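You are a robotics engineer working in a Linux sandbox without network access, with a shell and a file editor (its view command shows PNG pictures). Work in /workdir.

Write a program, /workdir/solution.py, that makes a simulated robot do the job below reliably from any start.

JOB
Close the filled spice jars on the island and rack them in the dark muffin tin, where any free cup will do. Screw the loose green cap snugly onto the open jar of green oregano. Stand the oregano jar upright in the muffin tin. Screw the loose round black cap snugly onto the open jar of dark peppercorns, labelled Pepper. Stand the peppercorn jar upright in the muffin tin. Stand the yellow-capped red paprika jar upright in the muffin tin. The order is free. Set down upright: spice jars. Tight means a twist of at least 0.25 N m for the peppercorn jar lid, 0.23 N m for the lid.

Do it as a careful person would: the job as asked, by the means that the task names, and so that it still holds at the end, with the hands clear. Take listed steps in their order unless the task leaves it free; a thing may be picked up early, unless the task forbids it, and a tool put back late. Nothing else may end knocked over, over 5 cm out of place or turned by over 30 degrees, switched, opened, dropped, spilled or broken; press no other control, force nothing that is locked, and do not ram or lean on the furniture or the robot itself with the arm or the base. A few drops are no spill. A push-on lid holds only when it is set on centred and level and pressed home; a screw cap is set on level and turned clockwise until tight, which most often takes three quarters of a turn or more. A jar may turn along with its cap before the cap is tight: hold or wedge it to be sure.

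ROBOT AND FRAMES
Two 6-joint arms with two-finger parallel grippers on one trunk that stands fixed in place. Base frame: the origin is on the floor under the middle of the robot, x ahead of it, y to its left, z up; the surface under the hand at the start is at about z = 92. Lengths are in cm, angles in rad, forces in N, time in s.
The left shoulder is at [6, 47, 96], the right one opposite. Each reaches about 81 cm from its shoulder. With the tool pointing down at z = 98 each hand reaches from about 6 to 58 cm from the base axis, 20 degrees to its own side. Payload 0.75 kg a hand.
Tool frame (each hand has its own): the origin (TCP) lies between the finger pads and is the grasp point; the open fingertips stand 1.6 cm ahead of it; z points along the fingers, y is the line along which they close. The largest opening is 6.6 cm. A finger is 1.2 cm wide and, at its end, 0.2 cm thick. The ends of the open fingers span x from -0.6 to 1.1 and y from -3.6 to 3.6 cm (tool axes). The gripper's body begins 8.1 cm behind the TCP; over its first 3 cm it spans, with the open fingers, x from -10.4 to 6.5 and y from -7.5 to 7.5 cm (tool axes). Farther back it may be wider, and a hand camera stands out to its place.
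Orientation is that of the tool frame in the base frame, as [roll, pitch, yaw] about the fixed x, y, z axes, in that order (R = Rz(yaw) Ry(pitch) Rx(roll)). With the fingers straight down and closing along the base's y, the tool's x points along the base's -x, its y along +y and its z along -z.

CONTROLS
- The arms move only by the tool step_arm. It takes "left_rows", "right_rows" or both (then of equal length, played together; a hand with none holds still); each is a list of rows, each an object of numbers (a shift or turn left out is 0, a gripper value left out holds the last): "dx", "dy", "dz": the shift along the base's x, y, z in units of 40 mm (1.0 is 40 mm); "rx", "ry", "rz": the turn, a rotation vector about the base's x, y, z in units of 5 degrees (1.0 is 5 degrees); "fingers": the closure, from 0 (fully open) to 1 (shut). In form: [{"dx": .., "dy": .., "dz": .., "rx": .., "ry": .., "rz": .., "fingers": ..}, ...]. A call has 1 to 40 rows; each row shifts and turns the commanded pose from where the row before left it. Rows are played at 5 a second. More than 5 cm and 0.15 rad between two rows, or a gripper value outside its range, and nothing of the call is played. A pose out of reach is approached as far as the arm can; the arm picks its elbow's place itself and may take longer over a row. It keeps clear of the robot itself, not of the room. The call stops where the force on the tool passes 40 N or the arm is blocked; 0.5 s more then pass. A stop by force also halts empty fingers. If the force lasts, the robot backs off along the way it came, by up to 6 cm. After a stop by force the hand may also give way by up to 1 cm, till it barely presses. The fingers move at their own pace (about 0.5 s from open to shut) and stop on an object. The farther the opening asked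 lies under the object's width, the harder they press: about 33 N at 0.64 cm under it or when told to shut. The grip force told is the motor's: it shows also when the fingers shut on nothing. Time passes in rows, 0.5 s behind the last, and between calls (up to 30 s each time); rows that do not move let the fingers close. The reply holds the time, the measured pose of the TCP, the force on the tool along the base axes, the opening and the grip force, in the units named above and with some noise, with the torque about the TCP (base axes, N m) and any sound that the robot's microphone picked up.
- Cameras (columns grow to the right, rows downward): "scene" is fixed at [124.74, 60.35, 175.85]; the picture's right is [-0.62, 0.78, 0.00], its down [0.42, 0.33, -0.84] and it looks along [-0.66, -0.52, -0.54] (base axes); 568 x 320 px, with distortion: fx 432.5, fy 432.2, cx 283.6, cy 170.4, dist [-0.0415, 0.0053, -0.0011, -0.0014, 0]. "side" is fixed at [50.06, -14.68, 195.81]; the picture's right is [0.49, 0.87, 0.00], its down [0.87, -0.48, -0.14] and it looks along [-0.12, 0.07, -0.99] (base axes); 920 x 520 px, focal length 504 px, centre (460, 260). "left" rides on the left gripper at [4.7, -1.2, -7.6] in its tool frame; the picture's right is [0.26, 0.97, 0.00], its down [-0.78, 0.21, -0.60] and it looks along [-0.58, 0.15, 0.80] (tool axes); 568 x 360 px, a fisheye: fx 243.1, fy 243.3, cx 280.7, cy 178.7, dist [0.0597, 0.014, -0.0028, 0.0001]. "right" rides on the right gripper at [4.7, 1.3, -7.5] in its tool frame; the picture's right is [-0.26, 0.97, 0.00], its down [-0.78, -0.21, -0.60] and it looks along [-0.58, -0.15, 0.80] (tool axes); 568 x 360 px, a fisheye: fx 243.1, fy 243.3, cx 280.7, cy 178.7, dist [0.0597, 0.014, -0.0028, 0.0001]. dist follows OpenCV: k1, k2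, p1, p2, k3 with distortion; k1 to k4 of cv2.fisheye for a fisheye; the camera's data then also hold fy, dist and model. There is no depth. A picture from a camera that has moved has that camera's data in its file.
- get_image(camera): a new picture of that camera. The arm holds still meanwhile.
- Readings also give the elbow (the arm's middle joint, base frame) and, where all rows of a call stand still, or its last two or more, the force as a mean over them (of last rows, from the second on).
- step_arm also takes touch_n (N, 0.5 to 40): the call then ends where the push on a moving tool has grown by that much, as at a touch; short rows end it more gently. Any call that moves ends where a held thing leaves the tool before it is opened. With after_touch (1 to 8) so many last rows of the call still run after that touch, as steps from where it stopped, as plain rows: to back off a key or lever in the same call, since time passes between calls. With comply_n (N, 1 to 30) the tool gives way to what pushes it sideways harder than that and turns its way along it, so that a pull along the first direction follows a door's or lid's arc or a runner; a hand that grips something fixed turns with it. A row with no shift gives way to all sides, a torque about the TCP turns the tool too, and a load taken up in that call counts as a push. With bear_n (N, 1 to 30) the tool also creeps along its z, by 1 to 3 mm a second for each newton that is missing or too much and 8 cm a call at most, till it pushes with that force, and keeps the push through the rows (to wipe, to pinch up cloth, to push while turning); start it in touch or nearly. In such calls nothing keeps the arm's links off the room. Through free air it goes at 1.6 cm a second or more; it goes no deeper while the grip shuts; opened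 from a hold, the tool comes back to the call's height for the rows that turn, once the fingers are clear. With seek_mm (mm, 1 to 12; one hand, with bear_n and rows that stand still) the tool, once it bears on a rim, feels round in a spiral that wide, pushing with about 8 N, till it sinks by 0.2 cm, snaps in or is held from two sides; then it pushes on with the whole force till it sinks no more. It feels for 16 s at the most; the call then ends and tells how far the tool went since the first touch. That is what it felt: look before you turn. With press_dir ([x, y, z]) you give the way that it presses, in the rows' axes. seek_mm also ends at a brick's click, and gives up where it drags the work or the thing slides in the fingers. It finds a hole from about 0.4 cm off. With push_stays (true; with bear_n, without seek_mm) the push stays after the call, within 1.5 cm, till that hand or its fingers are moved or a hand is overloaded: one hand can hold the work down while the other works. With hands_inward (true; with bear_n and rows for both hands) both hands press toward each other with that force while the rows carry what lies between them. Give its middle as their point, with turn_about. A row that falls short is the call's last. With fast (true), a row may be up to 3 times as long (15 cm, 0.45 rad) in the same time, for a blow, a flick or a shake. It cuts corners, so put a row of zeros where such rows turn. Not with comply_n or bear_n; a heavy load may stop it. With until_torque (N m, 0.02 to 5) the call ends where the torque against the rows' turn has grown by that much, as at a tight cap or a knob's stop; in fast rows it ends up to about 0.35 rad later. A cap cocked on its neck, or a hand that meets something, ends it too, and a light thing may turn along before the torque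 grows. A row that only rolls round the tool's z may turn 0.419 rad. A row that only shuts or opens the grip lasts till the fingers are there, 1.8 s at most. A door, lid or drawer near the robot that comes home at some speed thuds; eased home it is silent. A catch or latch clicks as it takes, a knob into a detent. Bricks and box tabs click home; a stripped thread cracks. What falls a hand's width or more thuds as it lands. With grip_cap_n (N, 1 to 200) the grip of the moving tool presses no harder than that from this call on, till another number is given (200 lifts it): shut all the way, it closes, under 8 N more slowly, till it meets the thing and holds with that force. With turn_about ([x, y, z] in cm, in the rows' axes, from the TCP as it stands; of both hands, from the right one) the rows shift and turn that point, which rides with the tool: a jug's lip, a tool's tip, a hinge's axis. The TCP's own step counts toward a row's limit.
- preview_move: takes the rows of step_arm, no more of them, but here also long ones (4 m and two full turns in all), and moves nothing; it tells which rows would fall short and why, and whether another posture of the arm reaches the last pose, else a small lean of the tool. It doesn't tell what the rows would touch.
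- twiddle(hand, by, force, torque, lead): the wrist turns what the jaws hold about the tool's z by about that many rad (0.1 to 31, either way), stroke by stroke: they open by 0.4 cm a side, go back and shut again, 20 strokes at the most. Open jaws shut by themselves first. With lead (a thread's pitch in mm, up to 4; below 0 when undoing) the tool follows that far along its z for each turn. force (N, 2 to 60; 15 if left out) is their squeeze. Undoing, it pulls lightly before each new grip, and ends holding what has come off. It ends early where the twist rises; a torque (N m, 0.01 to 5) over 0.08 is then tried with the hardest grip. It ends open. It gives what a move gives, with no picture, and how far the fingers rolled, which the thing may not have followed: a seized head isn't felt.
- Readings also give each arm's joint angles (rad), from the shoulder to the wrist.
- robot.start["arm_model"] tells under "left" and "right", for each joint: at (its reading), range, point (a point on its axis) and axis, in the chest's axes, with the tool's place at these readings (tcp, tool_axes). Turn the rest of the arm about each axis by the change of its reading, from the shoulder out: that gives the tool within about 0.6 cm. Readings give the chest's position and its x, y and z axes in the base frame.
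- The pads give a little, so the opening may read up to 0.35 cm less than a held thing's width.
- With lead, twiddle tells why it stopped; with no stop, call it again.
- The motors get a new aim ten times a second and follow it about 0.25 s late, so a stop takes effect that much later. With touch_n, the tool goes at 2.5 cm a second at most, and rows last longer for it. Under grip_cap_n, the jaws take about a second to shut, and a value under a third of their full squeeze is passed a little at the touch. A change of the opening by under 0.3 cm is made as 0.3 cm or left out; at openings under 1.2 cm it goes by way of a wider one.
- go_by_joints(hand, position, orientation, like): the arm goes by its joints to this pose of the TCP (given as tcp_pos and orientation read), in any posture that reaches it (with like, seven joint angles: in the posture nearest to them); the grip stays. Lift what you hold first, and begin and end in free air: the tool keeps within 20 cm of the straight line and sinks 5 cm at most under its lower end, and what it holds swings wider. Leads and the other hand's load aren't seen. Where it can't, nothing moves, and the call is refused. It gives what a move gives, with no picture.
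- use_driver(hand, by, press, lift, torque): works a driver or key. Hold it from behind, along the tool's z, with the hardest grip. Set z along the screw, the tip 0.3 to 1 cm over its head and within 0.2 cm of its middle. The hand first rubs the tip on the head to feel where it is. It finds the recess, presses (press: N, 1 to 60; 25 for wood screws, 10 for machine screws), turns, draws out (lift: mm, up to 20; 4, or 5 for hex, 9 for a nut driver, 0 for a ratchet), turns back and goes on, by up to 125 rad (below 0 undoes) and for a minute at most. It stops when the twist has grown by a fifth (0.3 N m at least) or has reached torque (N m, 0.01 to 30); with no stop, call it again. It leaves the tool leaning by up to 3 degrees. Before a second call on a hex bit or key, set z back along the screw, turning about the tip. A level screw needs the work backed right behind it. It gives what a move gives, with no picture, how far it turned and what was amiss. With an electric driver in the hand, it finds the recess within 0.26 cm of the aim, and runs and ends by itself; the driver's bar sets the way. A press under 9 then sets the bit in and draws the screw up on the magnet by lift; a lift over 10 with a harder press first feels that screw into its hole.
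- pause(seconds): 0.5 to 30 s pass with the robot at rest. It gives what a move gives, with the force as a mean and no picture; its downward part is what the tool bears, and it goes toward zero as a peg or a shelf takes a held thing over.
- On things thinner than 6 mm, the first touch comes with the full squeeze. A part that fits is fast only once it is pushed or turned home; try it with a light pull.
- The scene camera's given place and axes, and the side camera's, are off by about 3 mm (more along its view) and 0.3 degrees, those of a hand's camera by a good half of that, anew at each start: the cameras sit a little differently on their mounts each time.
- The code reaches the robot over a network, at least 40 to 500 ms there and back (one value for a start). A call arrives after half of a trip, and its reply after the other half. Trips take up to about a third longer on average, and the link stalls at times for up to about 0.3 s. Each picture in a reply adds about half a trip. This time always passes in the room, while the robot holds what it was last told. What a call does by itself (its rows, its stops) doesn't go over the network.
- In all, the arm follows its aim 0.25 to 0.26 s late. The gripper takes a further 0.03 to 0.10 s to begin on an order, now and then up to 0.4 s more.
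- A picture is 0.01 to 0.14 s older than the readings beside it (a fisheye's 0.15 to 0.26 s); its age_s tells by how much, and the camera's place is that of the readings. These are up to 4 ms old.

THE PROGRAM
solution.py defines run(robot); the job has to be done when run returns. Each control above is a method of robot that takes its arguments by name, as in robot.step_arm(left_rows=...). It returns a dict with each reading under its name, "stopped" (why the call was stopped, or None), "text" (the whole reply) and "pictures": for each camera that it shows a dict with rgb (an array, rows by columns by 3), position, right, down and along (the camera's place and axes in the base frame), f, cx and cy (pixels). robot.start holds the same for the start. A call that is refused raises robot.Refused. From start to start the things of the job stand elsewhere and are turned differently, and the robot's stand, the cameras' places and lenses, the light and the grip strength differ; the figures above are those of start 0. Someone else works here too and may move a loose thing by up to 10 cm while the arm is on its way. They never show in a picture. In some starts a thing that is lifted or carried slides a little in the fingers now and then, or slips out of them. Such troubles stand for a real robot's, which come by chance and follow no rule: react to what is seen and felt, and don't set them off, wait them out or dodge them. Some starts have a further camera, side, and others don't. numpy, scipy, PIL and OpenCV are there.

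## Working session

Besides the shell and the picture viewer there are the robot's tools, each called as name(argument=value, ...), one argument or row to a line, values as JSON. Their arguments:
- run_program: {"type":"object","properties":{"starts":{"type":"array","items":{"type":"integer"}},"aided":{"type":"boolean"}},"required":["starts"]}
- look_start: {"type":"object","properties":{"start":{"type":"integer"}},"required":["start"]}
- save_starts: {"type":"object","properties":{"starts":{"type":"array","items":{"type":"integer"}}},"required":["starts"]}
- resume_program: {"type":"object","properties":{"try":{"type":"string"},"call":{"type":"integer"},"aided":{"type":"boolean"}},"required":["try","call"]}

Start 0 reads:
clock: 0.0
left_tcp_pos: [27.05, 10.56, 114.88]
left_orientation: [3.131, -0.007, 3.14]
left_ft_force: [-0.1, 0.6, -0.4]
left_moment: [0.04, 0.0, 0.03]
left_opening: 6.6
left_gripper_force: 0.0
left_joint angles: [1.047, 0.314, 0.0, 0.84, 0.002, 2.002, 1.045]
left_elbow: [13.5, 34.08, 122.69]
right_tcp_pos: [26.5, -11.89, 116.99]
right_orientation: [-3.131, -0.007, 3.141]
right_ft_force: [-0.2, -0.5, -0.9]
right_moment: [0.06, 0.0, -0.02]
right_opening: 6.6
right_gripper_force: 0.1
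right_joint angles: [1.042, 0.291, 0.0, 0.796, 0.002, 2.066, 1.042]
right_elbow: [13.21, -34.61, 122.99]
chest position: [0.0, 0.0, 96.0]
chest axes: [[1.0, 0.0, 0.0], [0.0, 1.0, 0.0], [0.0, 0.0, 1.0]]
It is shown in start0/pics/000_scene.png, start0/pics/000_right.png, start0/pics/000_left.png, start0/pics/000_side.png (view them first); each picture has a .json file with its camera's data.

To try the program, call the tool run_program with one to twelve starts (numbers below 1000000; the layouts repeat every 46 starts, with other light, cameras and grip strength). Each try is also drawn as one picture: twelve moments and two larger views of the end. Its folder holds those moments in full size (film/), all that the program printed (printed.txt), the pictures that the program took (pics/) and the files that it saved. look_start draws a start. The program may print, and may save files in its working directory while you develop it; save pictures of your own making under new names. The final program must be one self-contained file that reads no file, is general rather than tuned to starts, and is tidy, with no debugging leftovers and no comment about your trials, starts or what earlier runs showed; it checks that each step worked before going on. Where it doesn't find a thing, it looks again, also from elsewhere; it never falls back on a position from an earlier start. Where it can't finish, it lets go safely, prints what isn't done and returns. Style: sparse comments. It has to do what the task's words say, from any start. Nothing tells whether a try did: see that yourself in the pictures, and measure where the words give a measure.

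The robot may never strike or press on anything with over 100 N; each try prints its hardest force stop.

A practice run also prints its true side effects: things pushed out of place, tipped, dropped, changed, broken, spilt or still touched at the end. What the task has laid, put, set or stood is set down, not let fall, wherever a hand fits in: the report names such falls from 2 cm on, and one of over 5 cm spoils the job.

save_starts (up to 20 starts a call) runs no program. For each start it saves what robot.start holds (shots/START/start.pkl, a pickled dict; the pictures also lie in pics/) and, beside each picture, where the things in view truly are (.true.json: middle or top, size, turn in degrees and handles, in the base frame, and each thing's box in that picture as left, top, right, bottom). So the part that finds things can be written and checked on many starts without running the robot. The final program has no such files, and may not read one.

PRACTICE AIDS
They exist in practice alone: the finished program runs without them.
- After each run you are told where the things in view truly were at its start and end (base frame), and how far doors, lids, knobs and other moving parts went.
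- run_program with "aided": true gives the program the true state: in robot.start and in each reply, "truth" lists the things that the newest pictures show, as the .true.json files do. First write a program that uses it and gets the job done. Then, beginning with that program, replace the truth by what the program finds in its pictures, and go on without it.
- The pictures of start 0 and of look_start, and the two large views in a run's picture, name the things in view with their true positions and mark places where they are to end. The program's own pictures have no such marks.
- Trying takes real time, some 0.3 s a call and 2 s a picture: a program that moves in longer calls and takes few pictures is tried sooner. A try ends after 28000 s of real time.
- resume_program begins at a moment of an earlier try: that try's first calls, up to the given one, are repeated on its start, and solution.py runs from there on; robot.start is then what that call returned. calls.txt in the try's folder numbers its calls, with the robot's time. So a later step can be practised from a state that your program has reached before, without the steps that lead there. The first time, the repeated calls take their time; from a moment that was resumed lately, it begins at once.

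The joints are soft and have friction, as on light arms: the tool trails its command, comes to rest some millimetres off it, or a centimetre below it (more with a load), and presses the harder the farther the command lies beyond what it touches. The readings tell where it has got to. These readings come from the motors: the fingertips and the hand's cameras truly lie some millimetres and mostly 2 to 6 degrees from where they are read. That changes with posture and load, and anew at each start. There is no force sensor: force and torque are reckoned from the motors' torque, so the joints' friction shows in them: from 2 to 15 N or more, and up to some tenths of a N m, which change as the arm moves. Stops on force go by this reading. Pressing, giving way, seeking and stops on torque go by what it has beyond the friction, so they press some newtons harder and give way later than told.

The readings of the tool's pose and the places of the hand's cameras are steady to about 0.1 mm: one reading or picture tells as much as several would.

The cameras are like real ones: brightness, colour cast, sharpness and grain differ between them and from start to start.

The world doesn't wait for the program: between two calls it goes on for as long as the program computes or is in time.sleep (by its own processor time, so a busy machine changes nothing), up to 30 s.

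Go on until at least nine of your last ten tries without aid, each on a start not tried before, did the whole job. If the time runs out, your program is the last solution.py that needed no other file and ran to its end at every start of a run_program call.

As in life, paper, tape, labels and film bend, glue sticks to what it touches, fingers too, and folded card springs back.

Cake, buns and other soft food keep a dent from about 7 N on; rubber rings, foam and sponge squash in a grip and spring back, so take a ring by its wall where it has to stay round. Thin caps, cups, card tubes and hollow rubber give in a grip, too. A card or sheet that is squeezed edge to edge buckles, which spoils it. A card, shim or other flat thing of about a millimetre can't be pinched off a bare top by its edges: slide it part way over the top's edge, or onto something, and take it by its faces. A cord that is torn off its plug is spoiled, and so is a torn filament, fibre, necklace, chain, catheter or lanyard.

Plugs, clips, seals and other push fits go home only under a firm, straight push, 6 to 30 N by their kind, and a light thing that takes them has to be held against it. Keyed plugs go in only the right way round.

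```bash
cd /workdir; ls -laR . | head -50; for f in start0/pics/*.json; do echo $f; cat $f; echo; done; nproc; free -g; python3 -c "import cv2, scipy, numpy, sys; print(cv2.__version__, scipy.__version__, numpy.__version__, sys.version)"; pip list 2>/dev/null
```

```text
.:
total 16
drwxr-xr-x  4 agent agent 4096 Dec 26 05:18 .
drwxr-xr-x 22 root  root  4096 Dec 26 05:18 ..
drwxr-xr-x  2 agent agent 4096 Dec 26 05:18 pics
drwxr-xr-x  3 agent agent 4096 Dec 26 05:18 start0

./pics:
total 8
drwxr-xr-x 2 agent agent 4096 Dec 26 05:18 .
drwxr-xr-x 4 agent agent 4096 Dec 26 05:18 ..

./start0:
total 12
drwxr-xr-x 3 agent agent 4096 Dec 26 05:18 .
drwxr-xr-x 4 agent agent 4096 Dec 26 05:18 ..
drwxr-xr-x 2 agent agent 4096 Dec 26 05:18 pics

./start0/pics:
total 1496
drwxr-xr-x 2 agent agent   4096 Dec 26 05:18 .
drwxr-xr-x 3 agent agent   4096 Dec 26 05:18 ..
-rw-r--r-- 1 agent agent    269 Jan  1  1970 000_left.json
-rw-r--r-- 1 agent agent 314470 Jan  1  1970 000_left.png
-rw-r--r-- 1 agent agent    274 Jan  1  1970 000_right.json
-rw-r--r-- 1 agent agent 267988 Jan  1  1970 000_right.png
-rw-r--r-- 1 agent agent    277 Jan  1  1970 000_scene.json
-rw-r--r-- 1 agent agent 255871 Jan  1  1970 000_scene.png
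-rw-r--r-- 1 agent agent    193 Jan  1  1970 000_side.json
-rw-r--r-- 1 agent agent 662478 Jan  1  1970 000_side.png
start0/pics/000_left.json
{"position": [22.37, 9.32, 122.38], "right": [-0.2549, 0.9669, 0.0111], "down": [0.7799, 0.1988, 0.5935], "along": [0.5716, 0.1601, -0.8048], "f": 243.1, "cx": 280.7, "cy": 178.7, "fy": 243.3, "dist": [0.0597, 0.014, -0.0028, 0.0001], "model": "fisheye", "age_s": 0.25}
start0/pics/000_right.json
{"position": [21.82, -10.54, 124.59], "right": [0.2562, 0.9665, -0.0134], "down": [0.7798, -0.1986, 0.5937], "along": [0.5711, -0.1626, -0.8046], "f": 243.1, "cx": 280.7, "cy": 178.7, "fy": 243.3, "dist": [0.0597, 0.014, -0.0028, 0.0001], "model": "fisheye", "age_s": 0.219}
start0/pics/000_scene.json
{"position": [124.74, 60.35, 175.85], "right": [-0.6197, 0.7848, 0.0], "down": [0.4223, 0.3335, -0.8429], "along": [-0.6615, -0.5224, -0.5381], "f": 432.5, "cx": 283.6, "cy": 170.4, "fy": 432.2, "dist": [-0.0415, 0.0053, -0.0011, -0.0014, 0], "model": "radial", "age_s": 0.048}
start0/pics/000_side.json
{"position": [50.06, -14.68, 195.81], "right": [0.486, 0.8739, 0.0], "down": [0.8652, -0.4811, -0.1413], "along": [-0.1235, 0.0687, -0.99], "f": 504.1, "cx": 460.0, "cy": 260.0, "age_s": 0.042}
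2
               total        used        free      shared  buff/cache   available
Mem:               3           0           3           0           0           3
Swap:              0           0           0
4.12.0 1.16.1 2.3.5 3.13.15 (main, Aug  5 2026, 12:25:43) [GCC 15.3.0]
```

View /workdir/start0/pics/000_scene.png

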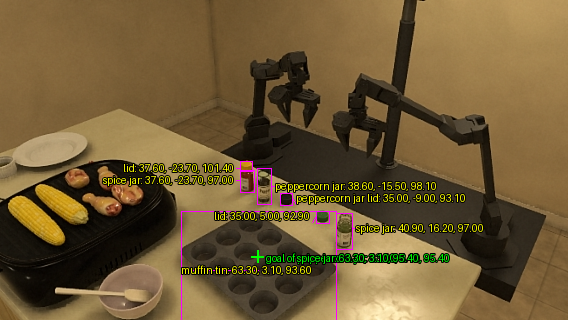

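View /workdir/start0/pics/000_side.png

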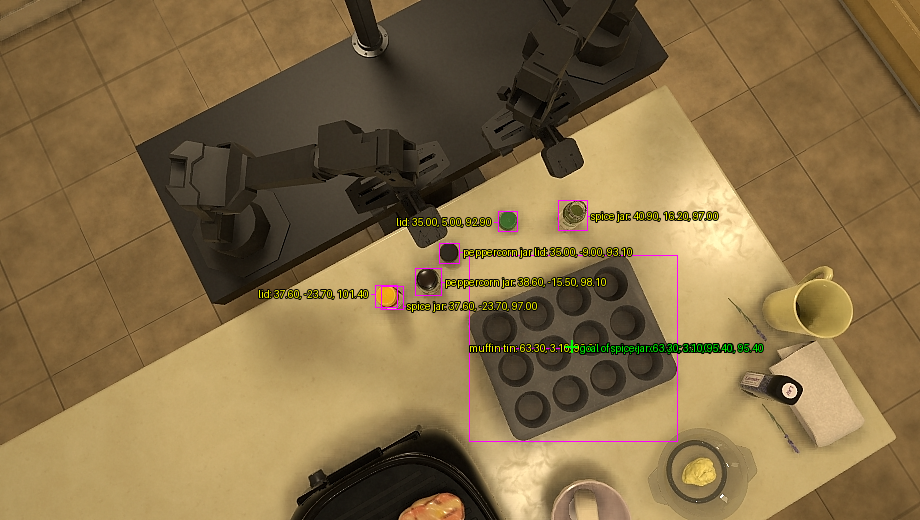

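View /workdir/start0/pics/000_left.png

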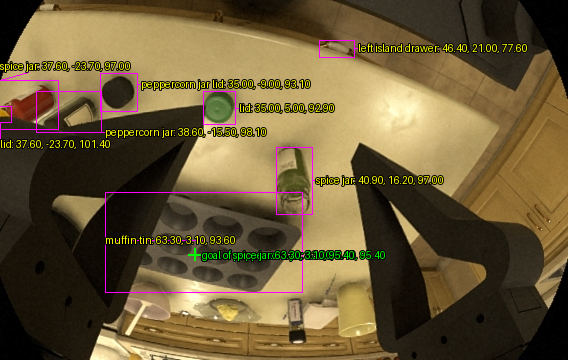

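View /workdir/start0/pics/000_right.png

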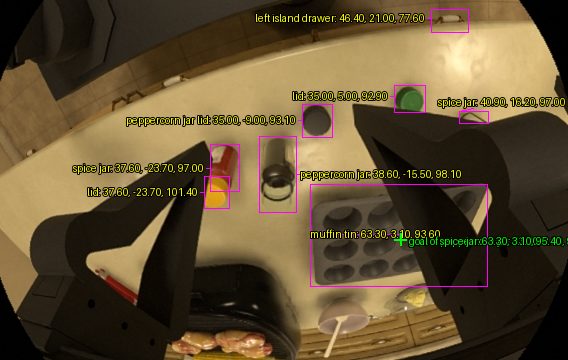

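save_starts(
  starts=[0,1,2,3,4,5,6,7,8,9,10,11,12,13,14,15,16,17,18,19],
)

```text
shots/0: start.pkl, pics/000_scene.true.json, pics/000_right.true.json, pics/000_left.true.json, pics/000_side.true.json
shots/1: start.pkl, pics/000_scene.true.json, pics/000_right.true.json, pics/000_left.true.json, pics/000_side.true.json
shots/2: start.pkl, pics/000_scene.true.json, pics/000_right.true.json, pics/000_left.true.json, pics/000_side.true.json
shots/3: start.pkl, pics/000_scene.true.json, pics/000_right.true.json, pics/000_left.true.json, pics/000_side.true.json
shots/4: start.pkl, pics/000_scene.true.json, pics/000_right.true.json, pics/000_left.true.json, pics/000_side.true.json
shots/5: start.pkl, pics/000_scene.true.json, pics/000_right.true.json, pics/000_left.true.json, pics/000_side.true.json
shots/6: start.pkl, pics/000_scene.true.json, pics/000_right.true.json, pics/000_left.true.json, pics/000_side.true.json
shots/7: start.pkl, pics/000_scene.true.json, pics/000_right.true.json, pics/000_left.true.json, pics/000_side.true.json
shots/8: start.pkl, pics/000_scene.true.json, pics/000_right.true.json, pics/000_left.true.json, pics/000_side.true.json
shots/9: start.pkl, pics/000_scene.true.json, pics/000_right.true.json, pics/000_left.true.json, pics/000_side.true.json
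shots/10: start.pkl, pics/000_scene.true.json, pics/000_right.true.json, pics/000_left.true.json, pics/000_side.true.json
shots/11: start.pkl, pics/000_scene.true.json, pics/000_right.true.json, pics/000_left.true.json, pics/000_side.true.json
shots/12: start.pkl, pics/000_scene.true.json, pics/000_right.true.json, pics/000_left.true.json, pics/000_side.true.json
shots/13: start.pkl, pics/000_scene.true.json, pics/000_right.true.json, pics/000_left.true.json, pics/000_side.true.json
shots/14: start.pkl, pics/000_scene.true.json, pics/000_right.true.json, pics/000_left.true.json, pics/000_side.true.json
shots/15: start.pkl, pics/000_scene.true.json, pics/000_right.true.json, pics/000_left.true.json, pics/000_side.true.json
shots/16: start.pkl, pics/000_scene.true.json, pics/000_right.true.json, pics/000_left.true.json, pics/000_side.true.json
shots/17: start.pkl, pics/000_scene.true.json, pics/000_right.true.json, pics/000_left.true.json, pics/000_side.true.json
shots/18: start.pkl, pics/000_scene.true.json, pics/000_right.true.json, pics/000_left.true.json, pics/000_side.true.json
shots/19: start.pkl, pics/000_scene.true.json, pics/000_right.true.json, pics/000_left.true.json, pics/000_side.true.json
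```

```bash
cd /workdir; ls -R shots/0; for f in shots/0/pics/*.true.json; do echo $f; cat $f; echo; done; python3 -c "
import pickle
d=pickle.load(open('shots/0/start.pkl','rb'))
for k,v in d.items():
    if k=='pictures':
        for c,p in v.items(): print(c,{a:(b if a!='rgb' else b.shape) for a,b in p.items()})
    else: print(k,':',v)
"
```

```text
shots/0:
pics
start.pkl

shots/0/pics:
000_left.json
000_left.png
000_left.true.json
000_right.json
000_right.png
000_right.true.json
000_scene.json
000_scene.png
000_scene.true.json
000_side.json
000_side.png
000_side.true.json
shots/0/pics/000_left.true.json
{"time_s": 0.0, "things": [{"name": "spice jar", "centre": [40.9, 16.2, 97.0], "size": [4.3, 4.3, 10.0], "yaw": 44.0, "tilt": 0, "foot_top_z": [92.0, 102.0], "box": [276, 147, 312, 214]}, {"name": "muffin tin", "centre": [63.3, 3.1, 93.6], "size": [35.0, 26.5, 3.3], "yaw": -97.0, "tilt": 0, "foot_top_z": [92.0, 95.3], "box": [105, 192, 302, 292]}, {"name": "peppercorn jar", "centre": [38.6, -15.5, 98.1], "size": [4.6, 4.6, 12.3], "yaw": 143.0, "tilt": 0, "foot_top_z": [92.0, 104.3], "box": [36, 91, 101, 132]}, {"name": "spice jar", "centre": [37.6, -23.7, 97.0], "size": [4.3, 4.3, 10.0], "yaw": 14.0, "tilt": 0, "foot_top_z": [92.0, 102.0], "box": [-2, 80, 58, 129]}, {"name": "lid", "centre": [37.6, -23.7, 101.4], "size": [3.9, 3.9, 1.8], "yaw": 14.0, "tilt": 0, "foot_top_z": [100.5, 102.3], "box": [-14, 106, 11, 122]}, {"name": "lid", "centre": [35.0, 5.0, 92.9], "size": [3.9, 3.9, 1.8], "yaw": -90.0, "tilt": 0, "foot_top_z": [92.0, 93.8], "box": [203, 91, 235, 124]}, {"name": "peppercorn jar lid", "centre": [35.0, -9.0, 93.1], "size": [3.9, 3.9, 2.2], "yaw": -90.0, "tilt": 0, "foot_top_z": [92.0, 94.2], "box": [100, 73, 137, 111]}, {"name": "left island drawer",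 "centre": [46.4, 21.0, 77.6], "handles": [[25.1, 21.0, 79.8]], "moves": "slides", "axis": [-1.0, 0.0, 0.0], "now": 0.0, "shut_open": [0.0, 37.0], "box": [319, 40, 354, 57]}]}
shots/0/pics/000_right.true.json
{"time_s": 0.0, "things": [{"name": "spice jar", "centre": [40.9, 16.2, 97.0], "size": [4.3, 4.3, 10.0], "yaw": 44.0, "tilt": 0, "foot_top_z": [92.0, 102.0], "box": [459, 111, 488, 123]}, {"name": "muffin tin", "centre": [63.3, 3.1, 93.6], "size": [35.0, 26.5, 3.3], "yaw": -97.0, "tilt": 0, "foot_top_z": [92.0, 95.3], "box": [310, 184, 487, 286]}, {"name": "peppercorn jar", "centre": [38.6, -15.5, 98.1], "size": [4.6, 4.6, 12.3], "yaw": 143.0, "tilt": 0, "foot_top_z": [92.0, 104.3], "box": [259, 136, 296, 212]}, {"name": "spice jar", "centre": [37.6, -23.7, 97.0], "size": [4.3, 4.3, 10.0], "yaw": 14.0, "tilt": 0, "foot_top_z": [92.0, 102.0], "box": [210, 144, 239, 191]}, {"name": "lid", "centre": [37.6, -23.7, 101.4], "size": [3.9, 3.9, 1.8], "yaw": 14.0, "tilt": 0, "foot_top_z": [100.5, 102.3], "box": [204, 176, 229, 208]}, {"name": "lid", "centre": [35.0, 5.0, 92.9], "size": [3.9, 3.9, 1.8], "yaw": -90.0, "tilt": 0, "foot_top_z": [92.0, 93.8], "box": [394, 85, 425, 112]}, {"name": "peppercorn jar lid", "centre": [35.0, -9.0, 93.1], "size": [3.9, 3.9, 2.2], "yaw": -90.0, "tilt": 0, "foot_top_z": [92.0, 94.2], "box": [302, 104, 332, 137]}, {"name": "left island drawer", "centre": [46.4, 21.0, 77.6], "handles": [[25.1, 21.0, 79.8]], "moves": "slides", "axis": [-1.0, 0.0, 0.0], "now": 0.0, "shut_open": [0.0, 37.0], "box": [431, 9, 468, 32]}]}
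shots/0/pics/000_scene.true.json
{"time_s": 0.0, "things": [{"name": "spice jar", "centre": [40.9, 16.2, 97.0], "size": [4.3, 4.3, 10.0], "yaw": 44.0, "tilt": 0, "foot_top_z": [92.0, 102.0], "box": [336, 213, 352, 249]}, {"name": "muffin tin", "centre": [63.3, 3.1, 93.6], "size": [35.0, 26.5, 3.3], "yaw": -97.0, "tilt": 0, "foot_top_z": [92.0, 95.3], "box": [181, 211, 336, 324]}, {"name": "peppercorn jar", "centre": [38.6, -15.5, 98.1], "size": [4.6, 4.6, 12.3], "yaw": 143.0, "tilt": 0, "foot_top_z": [92.0, 104.3], "box": [257, 168, 271, 204]}, {"name": "spice jar", "centre": [37.6, -23.7, 97.0], "size": [4.3, 4.3, 10.0], "yaw": 14.0, "tilt": 0, "foot_top_z": [92.0, 102.0], "box": [240, 170, 254, 192]}, {"name": "lid", "centre": [37.6, -23.7, 101.4], "size": [3.9, 3.9, 1.8], "yaw": 14.0, "tilt": 0, "foot_top_z": [100.5, 102.3], "box": [240, 161, 252, 171]}, {"name": "lid", "centre": [35.0, 5.0, 92.9], "size": [3.9, 3.9, 1.8], "yaw": -90.0, "tilt": 0, "foot_top_z": [92.0, 93.8], "box": [316, 211, 329, 223]}, {"name": "peppercorn jar lid", "centre": [35.0, -9.0, 93.1], "size": [3.9, 3.9, 2.2], "yaw": -90.0, "tilt": 0, "foot_top_z": [92.0, 94.2], "box": [280, 193, 292, 205]}, {"name": "left island drawer", "centre": [46.4, 21.0, 77.6], "handles": [[25.1, 21.0, 79.8]], "moves": "slides", "axis": [-1.0, 0.0, 0.0], "now": 0.0, "shut_open": [0.0, 37.0]}]}
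shots/0/pics/000_side.true.json
{"time_s": 0.0, "things": [{"name": "spice jar", "centre": [40.9, 16.2, 97.0], "size": [4.3, 4.3, 10.0], "yaw": 44.0, "tilt": 0, "foot_top_z": [92.0, 102.0], "box": [558, 200, 587, 230]}, {"name": "muffin tin", "centre": [63.3, 3.1, 93.6], "size": [35.0, 26.5, 3.3], "yaw": -97.0, "tilt": 0, "foot_top_z": [92.0, 95.3], "box": [469, 255, 677, 441]}, {"name": "peppercorn jar", "centre": [38.6, -15.5, 98.1], "size": [4.6, 4.6, 12.3], "yaw": 143.0, "tilt": 0, "foot_top_z": [92.0, 104.3], "box": [415, 268, 441, 295]}, {"name": "spice jar", "centre": [37.6, -23.7, 97.0], "size": [4.3, 4.3, 10.0], "yaw": 14.0, "tilt": 0, "foot_top_z": [92.0, 102.0], "box": [381, 286, 403, 309]}, {"name": "lid", "centre": [37.6, -23.7, 101.4], "size": [3.9, 3.9, 1.8], "yaw": 14.0, "tilt": 0, "foot_top_z": [100.5, 102.3], "box": [375, 285, 397, 307]}, {"name": "lid", "centre": [35.0, 5.0, 92.9], "size": [3.9, 3.9, 1.8], "yaw": -90.0, "tilt": 0, "foot_top_z": [92.0, 93.8], "box": [498, 211, 517, 231]}, {"name": "peppercorn jar lid", "centre": [35.0, -9.0, 93.1], "size": [3.9, 3.9, 2.2], "yaw": -90.0, "tilt": 0, "foot_top_z": [92.0, 94.2], "box": [439, 243, 459, 263]}, {"name": "left island drawer", "centre": [46.4, 21.0, 77.6], "handles": [[25.1, 21.0, 79.8]], "moves": "slides", "axis": [-1.0, 0.0, 0.0], "now": 0.0, "shut_open": [0.0, 37.0]}]}
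stopped : None
text : clock: 0.0
left_tcp_pos: [27.05, 10.56, 114.88]
left_orientation: [3.131, -0.007, 3.14]
left_ft_force: [-0.1, 0.6, -0.4]
left_moment: [0.04, 0.0, 0.03]
left_opening: 6.6
left_gripper_force: 0.0
left_joint angles: [1.047, 0.314, 0.0, 0.84, 0.002, 2.002, 1.045]
left_elbow: [13.5, 34.08, 122.69]
right_tcp_pos: [26.5, -11.89, 116.99]
right_orientation: [-3.131, -0.007, 3.141]
right_ft_force: [-0.2, -0.5, -0.9]
right_moment: [0.06, 0.0, -0.02]
right_opening: 6.6
right_gripper_force: 0.1
right_joint angles: [1.042, 0.291, 0.0, 0.796, 0.002, 2.066, 1.042]
right_elbow: [13.21, -34.61, 122.99]
chest position: [0.0, 0.0, 96.0]
chest axes: [[1.0, 0.0, 0.0], [0.0, 1.0, 0.0], [0.0, 0.0, 1.0]]
clock : 0.0
left_tcp_pos : [27.05, 10.56, 114.88]
left_orientation : [3.131, -0.007, 3.14]
left_ft_force : [-0.1, 0.6, -0.4]
left_moment : [0.04, 0.0, 0.03]
left_opening : 6.6
left_gripper_force : 0.0
left_joint angles : [1.047, 0.314, 0.0, 0.84, 0.002, 2.002, 1.045]
left_elbow : [13.5, 34.08, 122.69]
right_tcp_pos : [26.5, -11.89, 116.99]
right_orientation : [-3.131, -0.007, 3.141]
right_ft_force : [-0.2, -0.5, -0.9]
right_moment : [0.06, 0.0, -0.02]
right_opening : 6.6
right_gripper_force : 0.1
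right_joint angles : [1.042, 0.291, 0.0, 0.796, 0.002, 2.066, 1.042]
right_elbow : [13.21, -34.61, 122.99]
chest position : [0.0, 0.0, 96.0]
chest axes : [[1.0, 0.0, 0.0], [0.0, 1.0, 0.0], [0.0, 0.0, 1.0]]
scene {'position': array([124.74,  60.35, 175.85]), 'right': array([-0.6197,  0.7848,  0.    ]), 'down': array([ 0.4223,  0.3335, -0.8429]), 'along': array([-0.6615, -0.5224, -0.5381]), 'f': 432.5, 'cx': 283.6, 'cy': 170.4, 'fy': 432.2, 'dist': array([-0.0415,  0.0053, -0.0011, -0.0014,  0.    ]), 'model': 'radial', 'age_s': 0.048, 'rgb': (320, 568, 3)}
right {'position': array([ 21.82, -10.54, 124.59]), 'right': array([ 0.2562,  0.9665, -0.0134]), 'down': array([ 0.7798, -0.1986,  0.5937]), 'along': array([ 0.5711, -0.1626, -0.8046]), 'f': 243.1, 'cx': 280.7, 'cy': 178.7, 'fy': 243.3, 'dist': array([ 0.0597,  0.014 , -0.0028,  0.0001]), 'model': 'fisheye', 'age_s': 0.219, 'rgb': (360, 568, 3)}
left {'position': array([ 22.37,   9.32, 122.38]), 'right': array([-0.2549,  0.9669,  0.0111]), 'down': array([0.7799, 0.1988, 0.5935]), 'along': array([ 0.5716,  0.1601, -0.8048]), 'f': 243.1, 'cx': 280.7, 'cy': 178.7, 'fy': 243.3, 'dist': array([ 0.0597,  0.014 , -0.0028,  0.0001]), 'model': 'fisheye', 'age_s': 0.25, 'rgb': (360, 568, 3)}
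side {'position': array([ 50.06, -14.68, 195.81]), 'right': array([0.486 , 0.8739, 0.    ]), 'down': array([ 0.8652, -0.4811, -0.1413]), 'along': array([-0.1235,  0.0687, -0.99  ]), 'f': 504.1, 'cx': 460.0, 'cy': 260.0, 'age_s': 0.042, 'rgb': (520, 920, 3)}
arm_model : {'left': {'at': [1.0465, 0.31346, 0.0, 0.84003, 0.00122, 2.00119, 1.0451], 'range': [[-3.05433, 3.05433], [-1.81514, 1.22173], [0.0, 0.0], [0.03491, 3.10669], [-3.05433, 3.05433], [-1.8326, 2.19911], [-3.05433, 3.05433]], 'point': [[6.0, 47.0, -4.8], [6.0, 47.0, 0.0], [6.0, 47.0, 0.0], [13.47, 34.09, 26.7], [22.62, 18.26, 34.81], [27.2, 10.35, 38.86], [27.12, 10.46, 28.38]], 'axis': [[0.0, 0.0, -1.0], [0.8656, 0.5007, 0.0], [0.0, 0.0, 0.0], [0.8656, 0.5007, 0.0], [-0.4577, 0.7914, -0.4052], [0.8659, 0.5002, -0.0012], [0.0076, -0.0107, 0.9999]], 'slides': [False, False, False, False, False, False, False], 'tcp': [27.06, 10.56, 18.88], 'tool_axes': [[-1.0, 0.001, 0.0068], [0.0011, 0.9999, 0.0107], [-0.0068, 0.0107, -0.9999]]}, 'right': {'at': [1.04214, 0.29182, 0.0, 0.79622, 0.00122, 2.06699, 1.04179], 'range': [[-3.05433, 3.05433], [-1.81514, 1.22173], [0.0, 0.0], [0.03491, 3.10669], [-3.05433, 3.05433], [-1.8326, 2.19911], [-3.05433, 3.05433]], 'point': [[6.0, -47.0, -4.81], [6.0, -47.0, 0.0], [6.0, -47.0, 0.0], [13.23, -34.62, 27.02], [22.16, -19.33, 36.3], [26.63, -11.68, 40.95], [26.55, -11.79, 30.47]], 'axis': [[0.0, 0.0, 1.0], [-0.8635, 0.5043, 0.0], [0.0, 0.0, 0.0], [-0.8635, 0.5043, 0.0], [0.4467, 0.7648, 0.4643], [-0.8638, 0.5038, 0.001], [-0.0077, -0.0111, -0.9999]], 'slides': [False, False, False, False, False, False, False], 'tcp': [26.48, -11.9, 20.98], 'tool_axes': [[-1.0, -0.0001, 0.0069], [-0.0001, 0.9999, -0.0111], [-0.0069, -0.0111, -0.9999]]}}
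```

```bash
cd /workdir; mkdir -p dev; cat > dev/summ.py <<'E'
import pickle, json, glob, sys, os
import numpy as np
for s in sorted(int(x) for x in os.listdir('shots')):
    d=pickle.load(open(f'shots/{s}/start.pkl','rb'))
    th={}
    for f in glob.glob(f'shots/{s}/pics/*.true.json'):
        for t in json.load(open(f))['things']:
            th[(t['name'],tuple(t['centre']))]=t
    print(s, list(d['pictures']), 'scene',d['pictures']['scene']['position'], d['pictures']['scene']['rgb'].shape, 'L',d['left_tcp_pos'],'R',d['right_tcp_pos'], d['chest position'])
    for k,t in sorted(th.items()):
        if 'size' in t: print('    ',t['name'],t['centre'],t['size'],t['yaw'],t['foot_top_z'])
E
python3 dev/summ.py
```

```text
0 ['scene', 'right', 'left', 'side'] scene [124.74  60.35 175.85] (320, 568, 3) L [27.05, 10.56, 114.88] R [26.5, -11.89, 116.99] [0.0, 0.0, 96.0]
     lid [35.0, 5.0, 92.9] [3.9, 3.9, 1.8] -90.0 [92.0, 93.8]
     lid [37.6, -23.7, 101.4] [3.9, 3.9, 1.8] 14.0 [100.5, 102.3]
     muffin tin [63.3, 3.1, 93.6] [35.0, 26.5, 3.3] -97.0 [92.0, 95.3]
     peppercorn jar [38.6, -15.5, 98.1] [4.6, 4.6, 12.3] 143.0 [92.0, 104.3]
     peppercorn jar lid [35.0, -9.0, 93.1] [3.9, 3.9, 2.2] -90.0 [92.0, 94.2]
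     spice jar [37.6, -23.7, 97.0] [4.3, 4.3, 10.0] 14.0 [92.0, 102.0]
     spice jar [40.9, 16.2, 97.0] [4.3, 4.3, 10.0] 44.0 [92.0, 102.0]
1 ['scene', 'right', 'left', 'side'] scene [-15.58  68.25 178.22] (320, 568, 3) L [21.96, 68.65, 114.06] R [30.06, -47.04, 115.81] [-0.0, -0.0, 96.0]
     lid [47.4, -13.0, 101.4] [3.9, 3.9, 1.8] 46.0 [100.5, 102.3]
     muffin tin [65.5, 15.9, 93.6] [35.0, 26.5, 3.3] 85.0 [92.0, 95.3]
     peppercorn jar [38.0, -0.7, 98.1] [4.6, 4.6, 12.3] -164.0 [92.0, 104.3]
     spice jar [43.1, 15.5, 97.0] [4.3, 4.3, 10.0] -89.0 [92.0, 102.0]
     spice jar [47.4, -13.0, 97.0] [4.3, 4.3, 10.0] 46.0 [92.0, 102.0]
2 ['scene', 'right', 'left', 'side'] scene [ 90.21 -72.44 158.69] (320, 568, 3) L [28.13, 21.54, 115.03] R [30.04, -47.0, 115.88] [-0.0, -0.0, 96.01]
     lid [37.3, -12.3, 101.4] [3.9, 3.9, 1.8] -70.0 [100.5, 102.3]
     lid [40.0, 17.1, 92.9] [3.9, 3.9, 1.8] -90.0 [92.0, 93.8]
     muffin tin [71.7, 14.6, 93.6] [35.0, 26.5, 3.3] -97.0 [92.0, 95.3]
     peppercorn jar [48.3, 9.0, 98.1] [4.6, 4.6, 12.3] 76.0 [92.0, 104.3]
     peppercorn jar lid [40.0, 3.1, 93.1] [3.9, 3.9, 2.2] -90.0 [92.0, 94.2]
     spice jar [37.3, -12.3, 97.0] [4.3, 4.3, 10.0] -70.0 [92.0, 102.0]
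     spice jar [39.5, 25.3, 97.0] [4.3, 4.3, 10.0] -154.0 [92.0, 102.0]
3 ['scene', 'right', 'left', 'side'] scene [-1.3200e+01 -1.2000e-01  1.4995e+02] (320, 568, 3) L [26.13, 12.63, 114.93] R [26.82, -11.03, 114.94] [-0.0, 0.01, 95.99]
     lid [34.4, -20.4, 101.4] [3.9, 3.9, 1.8] -65.0 [100.5, 102.3]
     lid [35.0, 11.1, 92.9] [3.9, 3.9, 1.8] -90.0 [92.0, 93.8]
     muffin tin [65.3, 10.7, 93.6] [35.0, 26.5, 3.3] 73.0 [92.0, 95.3]
     peppercorn jar [43.2, 4.2, 98.1] [4.6, 4.6, 12.3] -97.0 [92.0, 104.3]
     peppercorn jar lid [35.0, -2.9, 93.1] [3.9, 3.9, 2.2] -90.0 [92.0, 94.2]
     spice jar [34.4, -20.4, 97.0] [4.3, 4.3, 10.0] -65.0 [92.0, 102.0]
     spice jar [35.4, 4.3, 97.0] [4.3, 4.3, 10.0] -125.0 [92.0, 102.0]
4 ['scene', 'right', 'left', 'side'] scene [ 46.34 -67.07 188.47] (320, 568, 3) L [20.19, 69.88, 114.43] R [30.06, -47.02, 115.83] [-0.01, 0.0, 96.01]
     lid [34.8, -9.6, 101.4] [3.9, 3.9, 1.8] -30.0 [100.5, 102.3]
     muffin tin [70.5, 14.7, 93.6] [35.0, 26.5, 3.3] 96.0 [92.0, 95.3]
     peppercorn jar [41.3, 1.3, 98.1] [4.6, 4.6, 12.3] 138.0 [92.0, 104.3]
     spice jar [34.8, -9.6, 97.0] [4.3, 4.3, 10.0] -30.0 [92.0, 102.0]
     spice jar [46.9, 29.7, 97.0] [4.3, 4.3, 10.0] 52.0 [92.0, 102.0]
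5 ['scene', 'right', 'left', 'side'] scene [ 24.97 -64.63 175.48] (320, 568, 3) L [29.42, 19.82, 114.96] R [30.04, -47.03, 115.82] [-0.01, -0.0, 95.99]
     lid [30.9, -4.1, 101.4] [3.9, 3.9, 1.8] -95.0 [100.5, 102.3]
     lid [35.0, 18.7, 92.9] [3.9, 3.9, 1.8] -90.0 [92.0, 93.8]
     muffin tin [64.1, 10.9, 93.6] [35.0, 26.5, 3.3] 100.0 [92.0, 95.3]
     peppercorn jar [40.0, -2.5, 98.1] [4.6, 4.6, 12.3] 134.0 [92.0, 104.3]
     peppercorn jar lid [35.0, 4.7, 93.1] [3.9, 3.9, 2.2] -90.0 [92.0, 94.2]
     spice jar [30.9, -4.1, 97.0] [4.3, 4.3, 10.0] -95.0 [92.0, 102.0]
     spice jar [39.8, 26.2, 97.0] [4.3, 4.3, 10.0] -41.0 [92.0, 102.0]
6 ['scene', 'right', 'left', 'side'] scene [ 21.66  87.97 178.46] (320, 568, 3) L [26.51, 11.86, 114.95] R [25.79, -13.27, 114.99] [0.01, 0.0, 95.98]
     lid [35.0, 2.0, 92.9] [3.9, 3.9, 1.8] -90.0 [92.0, 93.8]
     lid [40.4, -29.8, 101.4] [3.9, 3.9, 1.8] -116.0 [100.5, 102.3]
     muffin tin [62.0, -4.0, 93.6] [35.0, 26.5, 3.3] -90.0 [92.0, 95.3]
     peppercorn jar [39.6, -5.1, 98.1] [4.6, 4.6, 12.3] -37.0 [92.0, 104.3]
     peppercorn jar lid [35.0, -12.0, 93.1] [3.9, 3.9, 2.2] -90.0 [92.0, 94.2]
     spice jar [36.8, 11.6, 97.0] [4.3, 4.3, 10.0] 116.0 [92.0, 102.0]
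     spice jar [40.4, -29.8, 97.0] [4.3, 4.3, 10.0] -116.0 [92.0, 102.0]
7 ['scene', 'right', 'left', 'side'] scene [ 46.25 -61.04 182.35] (320, 568, 3) L [30.29, 18.49, 115.06] R [30.04, -47.02, 115.84] [-0.02, -0.01, 96.0]
     lid [33.7, -9.9, 101.4] [3.9, 3.9, 1.8] 54.0 [100.5, 102.3]
     lid [40.0, 17.6, 92.9] [3.9, 3.9, 1.8] -90.0 [92.0, 93.8]
     muffin tin [71.5, 16.0, 93.6] [35.0, 26.5, 3.3] -96.0 [92.0, 95.3]
     peppercorn jar [51.2, 10.5, 98.1] [4.6, 4.6, 12.3] 73.0 [92.0, 104.3]
     peppercorn jar lid [40.0, 3.6, 93.1] [3.9, 3.9, 2.2] -90.0 [92.0, 94.2]
     spice jar [33.7, -9.9, 97.0] [4.3, 4.3, 10.0] 54.0 [92.0, 102.0]
     spice jar [46.3, 17.7, 97.0] [4.3, 4.3, 10.0] -46.0 [92.0, 102.0]
8 ['scene', 'right', 'left', 'side'] scene [ 98.   -74.37 167.97] (320, 568, 3) L [18.78, 70.62, 114.36] R [30.03, -47.05, 115.86] [0.02, 0.0, 96.02]
     muffin tin [72.8, 20.0, 93.6] [35.0, 26.5, 3.3] -90.0 [92.0, 95.3]
     peppercorn jar [52.1, 13.4, 98.1] [4.6, 4.6, 12.3] 99.0 [92.0, 104.3]
     spice jar [51.9, -2.2, 97.0] [4.3, 4.3, 10.0] 135.0 [92.0, 102.0]
     spice jar [54.5, 30.4, 97.0] [4.3, 4.3, 10.0] -163.0 [92.0, 102.0]
9 ['scene', 'right', 'left', 'side'] scene [ 27.25  96.18 168.56] (320, 568, 3) L [27.55, 9.32, 114.91] R [27.04, -10.55, 114.93] [-0.02, -0.0, 95.98]
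     lid [35.0, 0.7, 92.9] [3.9, 3.9, 1.8] -90.0 [92.0, 93.8]
     lid [36.1, -26.3, 101.4] [3.9, 3.9, 1.8] 50.0 [100.5, 102.3]
     muffin tin [62.0, -5.3, 93.6] [35.0, 26.5, 3.3] -90.0 [92.0, 95.3]
     peppercorn jar [44.1, -6.1, 98.1] [4.6, 4.6, 12.3] -168.0 [92.0, 104.3]
     peppercorn jar lid [35.0, -13.3, 93.1] [3.9, 3.9, 2.2] -90.0 [92.0, 94.2]
     spice jar [36.1, -26.3, 97.0] [4.3, 4.3, 10.0] 50.0 [92.0, 102.0]
     spice jar [42.4, 11.1, 97.0] [4.3, 4.3, 10.0] -142.0 [92.0, 102.0]
10 ['scene', 'right', 'left', 'side'] scene [  21.16 -128.96  206.66] (320, 568, 3) L [30.03, 47.02, 115.8] R [27.05, -22.9, 115.08] [0.0, -0.0, 96.01]
     lid [40.0, 0.6, 92.9] [3.9, 3.9, 1.8] -90.0 [92.0, 93.8]
     lid [54.0, -32.2, 101.4] [3.9, 3.9, 1.8] 52.0 [100.5, 102.3]
     muffin tin [67.0, -5.4, 93.6] [35.0, 26.5, 3.3] -90.0 [92.0, 95.3]
     peppercorn jar [37.8, -20.8, 98.1] [4.6, 4.6, 12.3] 124.0 [92.0, 104.3]
     peppercorn jar lid [40.0, -13.4, 93.1] [3.9, 3.9, 2.2] -90.0 [92.0, 94.2]
     spice jar [47.5, 3.5, 97.0] [4.3, 4.3, 10.0] -48.0 [92.0, 102.0]
     spice jar [54.0, -32.2, 97.0] [4.3, 4.3, 10.0] 52.0 [92.0, 102.0]
11 ['scene', 'right', 'left', 'side'] scene [ 49.15 125.21 204.63] (320, 568, 3) L [30.32, 18.46, 115.01] R [27.52, -9.27, 114.91] [-0.01, 0.01, 95.98]
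     lid [35.0, 10.8, 92.9] [3.9, 3.9, 1.8] -90.0 [92.0, 93.8]
     lid [45.8, -26.8, 101.4] [3.9, 3.9, 1.8] 169.0 [100.5, 102.3]
     muffin tin [62.5, 1.6, 93.6] [35.0, 26.5, 3.3] 90.0 [92.0, 95.3]
     peppercorn jar [42.4, 2.9, 98.1] [4.6, 4.6, 12.3] 118.0 [92.0, 104.3]
     peppercorn jar lid [35.0, -3.2, 93.1] [3.9, 3.9, 2.2] -90.0 [92.0, 94.2]
     spice jar [44.2, 19.8, 97.0] [4.3, 4.3, 10.0] -142.0 [92.0, 102.0]
     spice jar [45.8, -26.8, 97.0] [4.3, 4.3, 10.0] 169.0 [92.0, 102.0]
12 ['scene', 'right', 'left', 'side'] scene [ 94.86 -50.84 153.75] (320, 568, 3) L [29.3, 20.03, 115.02] R [27.44, -9.44, 114.86] [-0.01, 0.0, 96.0]
     lid [35.0, 11.3, 92.9] [3.9, 3.9, 1.8] -90.0 [92.0, 93.8]
     lid [48.6, -25.0, 101.4] [3.9, 3.9, 1.8] -64.0 [100.5, 102.3]
     muffin tin [62.0, 5.3, 93.6] [35.0, 26.5, 3.3] -90.0 [92.0, 95.3]
     peppercorn jar [44.9, 3.9, 98.1] [4.6, 4.6, 12.3] 93.0 [92.0, 104.3]
     peppercorn jar lid [35.0, -2.7, 93.1] [3.9, 3.9, 2.2] -90.0 [92.0, 94.2]
     spice jar [36.0, 17.3, 97.0] [4.3, 4.3, 10.0] -178.0 [92.0, 102.0]
     spice jar [48.6, -25.0, 97.0] [4.3, 4.3, 10.0] -64.0 [92.0, 102.0]
13 ['scene', 'right', 'left', 'side'] scene [114.24   6.08 156.65] (320, 568, 3) L [29.14, 20.21, 115.0] R [30.05, -46.95, 115.86] [-0.01, 0.01, 95.99]
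     lid [28.8, 11.0, 92.9] [3.9, 3.9, 1.8] -90.0 [92.0, 93.8]
     lid [32.0, -13.9, 101.4] [3.9, 3.9, 1.8] 155.0 [100.5, 102.3]
     muffin tin [61.3, 12.8, 93.6] [35.0, 26.5, 3.3] 85.0 [92.0, 95.3]
     peppercorn jar [32.7, 3.5, 98.1] [4.6, 4.6, 12.3] 23.0 [92.0, 104.3]
     peppercorn jar lid [28.8, -3.0, 93.1] [3.9, 3.9, 2.2] -90.0 [92.0, 94.2]
     spice jar [29.6, 17.8, 97.0] [4.3, 4.3, 10.0] 123.0 [92.0, 102.0]
     spice jar [32.0, -13.9, 97.0] [4.3, 4.3, 10.0] 155.0 [92.0, 102.0]
14 ['scene', 'right', 'left', 'side'] scene [113.01 -22.58 171.2 ] (320, 568, 3) L [29.6, 19.53, 115.03] R [30.04, -46.98, 115.82] [0.01, 0.01, 96.0]
     lid [35.0, 21.8, 92.9] [3.9, 3.9, 1.8] -90.0 [92.0, 93.8]
     lid [39.1, -13.5, 101.4] [3.9, 3.9, 1.8] 95.0 [100.5, 102.3]
     muffin tin [67.1, 21.7, 93.6] [35.0, 26.5, 3.3] 95.0 [92.0, 95.3]
     peppercorn jar [33.6, -1.6, 98.1] [4.6, 4.6, 12.3] -128.0 [92.0, 104.3]
     peppercorn jar lid [35.0, 7.8, 93.1] [3.9, 3.9, 2.2] -90.0 [92.0, 94.2]
     spice jar [39.1, -13.5, 97.0] [4.3, 4.3, 10.0] 95.0 [92.0, 102.0]
     spice jar [44.0, 24.3, 97.0] [4.3, 4.3, 10.0] 59.0 [92.0, 102.0]
15 ['scene', 'right', 'left', 'side'] scene [ 36.94  96.59 191.41] (320, 568, 3) L [26.11, 12.8, 114.95] R [28.23, -6.84, 114.92] [-0.0, 0.01, 96.0]
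     lid [35.0, 17.7, 92.9] [3.9, 3.9, 1.8] -90.0 [92.0, 93.8]
     lid [44.1, -14.5, 101.4] [3.9, 3.9, 1.8] 149.0 [100.5, 102.3]
     muffin tin [66.2, 16.2, 93.6] [35.0, 26.5, 3.3] 90.0 [92.0, 95.3]
     peppercorn jar [46.5, -5.8, 98.1] [4.6, 4.6, 12.3] -164.0 [92.0, 104.3]
     peppercorn jar lid [35.0, 3.7, 93.1] [3.9, 3.9, 2.2] -90.0 [92.0, 94.2]
     spice jar [40.8, 10.3, 97.0] [4.3, 4.3, 10.0] 54.0 [92.0, 102.0]
     spice jar [44.1, -14.5, 97.0] [4.3, 4.3, 10.0] 149.0 [92.0, 102.0]
16 ['scene', 'right', 'left', 'side'] scene [ 59.72 -77.21 151.4 ] (320, 568, 3) L [27.92, 8.17, 114.84] R [26.39, -11.99, 114.95] [0.0, -0.0, 96.0]
     lid [35.0, 3.1, 92.9] [3.9, 3.9, 1.8] -90.0 [92.0, 93.8]
     lid [44.9, -24.6, 101.4] [3.9, 3.9, 1.8] 176.0 [100.5, 102.3]
     muffin tin [62.0, -2.9, 93.6] [35.0, 26.5, 3.3] -90.0 [92.0, 95.3]
     peppercorn jar [36.2, -20.7, 98.1] [4.6, 4.6, 12.3] -148.0 [92.0, 104.3]
     peppercorn jar lid [35.0, -10.9, 93.1] [3.9, 3.9, 2.2] -90.0 [92.0, 94.2]
     spice jar [39.2, 14.5, 97.0] [4.3, 4.3, 10.0] -38.0 [92.0, 102.0]
     spice jar [44.9, -24.6, 97.0] [4.3, 4.3, 10.0] 176.0 [92.0, 102.0]
17 ['scene', 'right', 'left', 'side'] scene [ 26.37  66.36 210.13] (320, 568, 3) L [30.47, 28.68, 115.02] R [30.06, -47.03, 115.84] [-0.0, 0.01, 95.98]
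     lid [39.8, 21.0, 92.9] [3.9, 3.9, 1.8] -90.0 [92.0, 93.8]
     lid [46.7, -16.6, 101.4] [3.9, 3.9, 1.8] -124.0 [100.5, 102.3]
     muffin tin [69.0, 16.2, 93.6] [35.0, 26.5, 3.3] 90.0 [92.0, 95.3]
     peppercorn jar [38.3, 13.4, 98.1] [4.6, 4.6, 12.3] 95.0 [92.0, 104.3]
     peppercorn jar lid [39.8, 7.0, 93.1] [3.9, 3.9, 2.2] -90.0 [92.0, 94.2]
     spice jar [46.7, -16.6, 97.0] [4.3, 4.3, 10.0] -124.0 [92.0, 102.0]
     spice jar [48.3, 31.1, 97.0] [4.3, 4.3, 10.0] 156.0 [92.0, 102.0]
18 ['scene', 'right', 'left', 'side'] scene [136.51  -0.66 158.9 ] (320, 568, 3) L [28.19, 30.94, 118.08] R [30.05, -47.0, 115.8] [0.01, 0.02, 96.02]
     lid [35.0, 41.4, 92.9] [3.9, 3.9, 1.8] -90.0 [92.0, 93.8]
     lid [45.3, 13.4, 101.4] [3.9, 3.9, 1.8] -115.0 [100.5, 102.3]
     muffin tin [65.7, 39.1, 93.6] [35.0, 26.5, 3.3] 179.0 [92.0, 95.3]
     peppercorn jar [38.3, 34.6, 98.1] [4.6, 4.6, 12.3] 76.0 [92.0, 104.3]
     peppercorn jar lid [35.0, 27.4, 93.1] [3.9, 3.9, 2.2] -90.0 [92.0, 94.2]
     spice jar [36.3, 50.3, 97.0] [4.3, 4.3, 10.0] -33.0 [92.0, 102.0]
     spice jar [45.3, 13.4, 97.0] [4.3, 4.3, 10.0] -115.0 [92.0, 102.0]
19 ['scene', 'right', 'left', 'side'] scene [137.63  -9.07 195.46] (320, 568, 3) L [26.78, 11.24, 114.94] R [26.39, -12.1, 114.97] [-0.0, 0.01, 96.01]
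     lid [28.8, 11.0, 92.9] [3.9, 3.9, 1.8] -90.0 [92.0, 93.8]
     lid [30.4, -19.2, 101.4] [3.9, 3.9, 1.8] -10.0 [100.5, 102.3]
     muffin tin [63.8, -6.2, 93.6] [35.0, 26.5, 3.3] 175.0 [92.0, 95.3]
     peppercorn jar [37.4, -0.6, 98.1] [4.6, 4.6, 12.3] -21.0 [92.0, 104.3]
     peppercorn jar lid [28.8, -3.0, 93.1] [3.9, 3.9, 2.2] -90.0 [92.0, 94.2]
     spice jar [30.4, -19.2, 97.0] [4.3, 4.3, 10.0] -10.0 [92.0, 102.0]
     spice jar [36.6, 14.5, 97.0] [4.3, 4.3, 10.0] 136.0 [92.0, 102.0]
```

```bash
cd /workdir; cat > dev/mont.py <<'E'
import pickle, sys, cv2, numpy as np
cam=sys.argv[1]; out=sys.argv[2]; starts=[int(x) for x in sys.argv[3:]]
ims=[]
for s in starts:
    d=pickle.load(open(f'shots/{s}/start.pkl','rb'))
    if cam in d['pictures']:
        im=cv2.resize(d['pictures'][cam]['rgb'][:,:,::-1].copy(),(568,340))
        cv2.putText(im,str(s),(5,20),0,0.7,(0,255,255),2)
        ims.append(im)
while len(ims)%3: ims.append(np.zeros_like(ims[0]))
cv2.imwrite(out,np.vstack([np.hstack(ims[i:i+3]) for i in range(0,len(ims),3)]))
E
python3 dev/mont.py scene dev/m1.png 1 2 3 4 5 6 7 8 9 10 11 12; python3 dev/mont.py right dev/m2.png 1 2 3 4 5 6 7 8 9 10 11 12
```

```text
(no output)
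```

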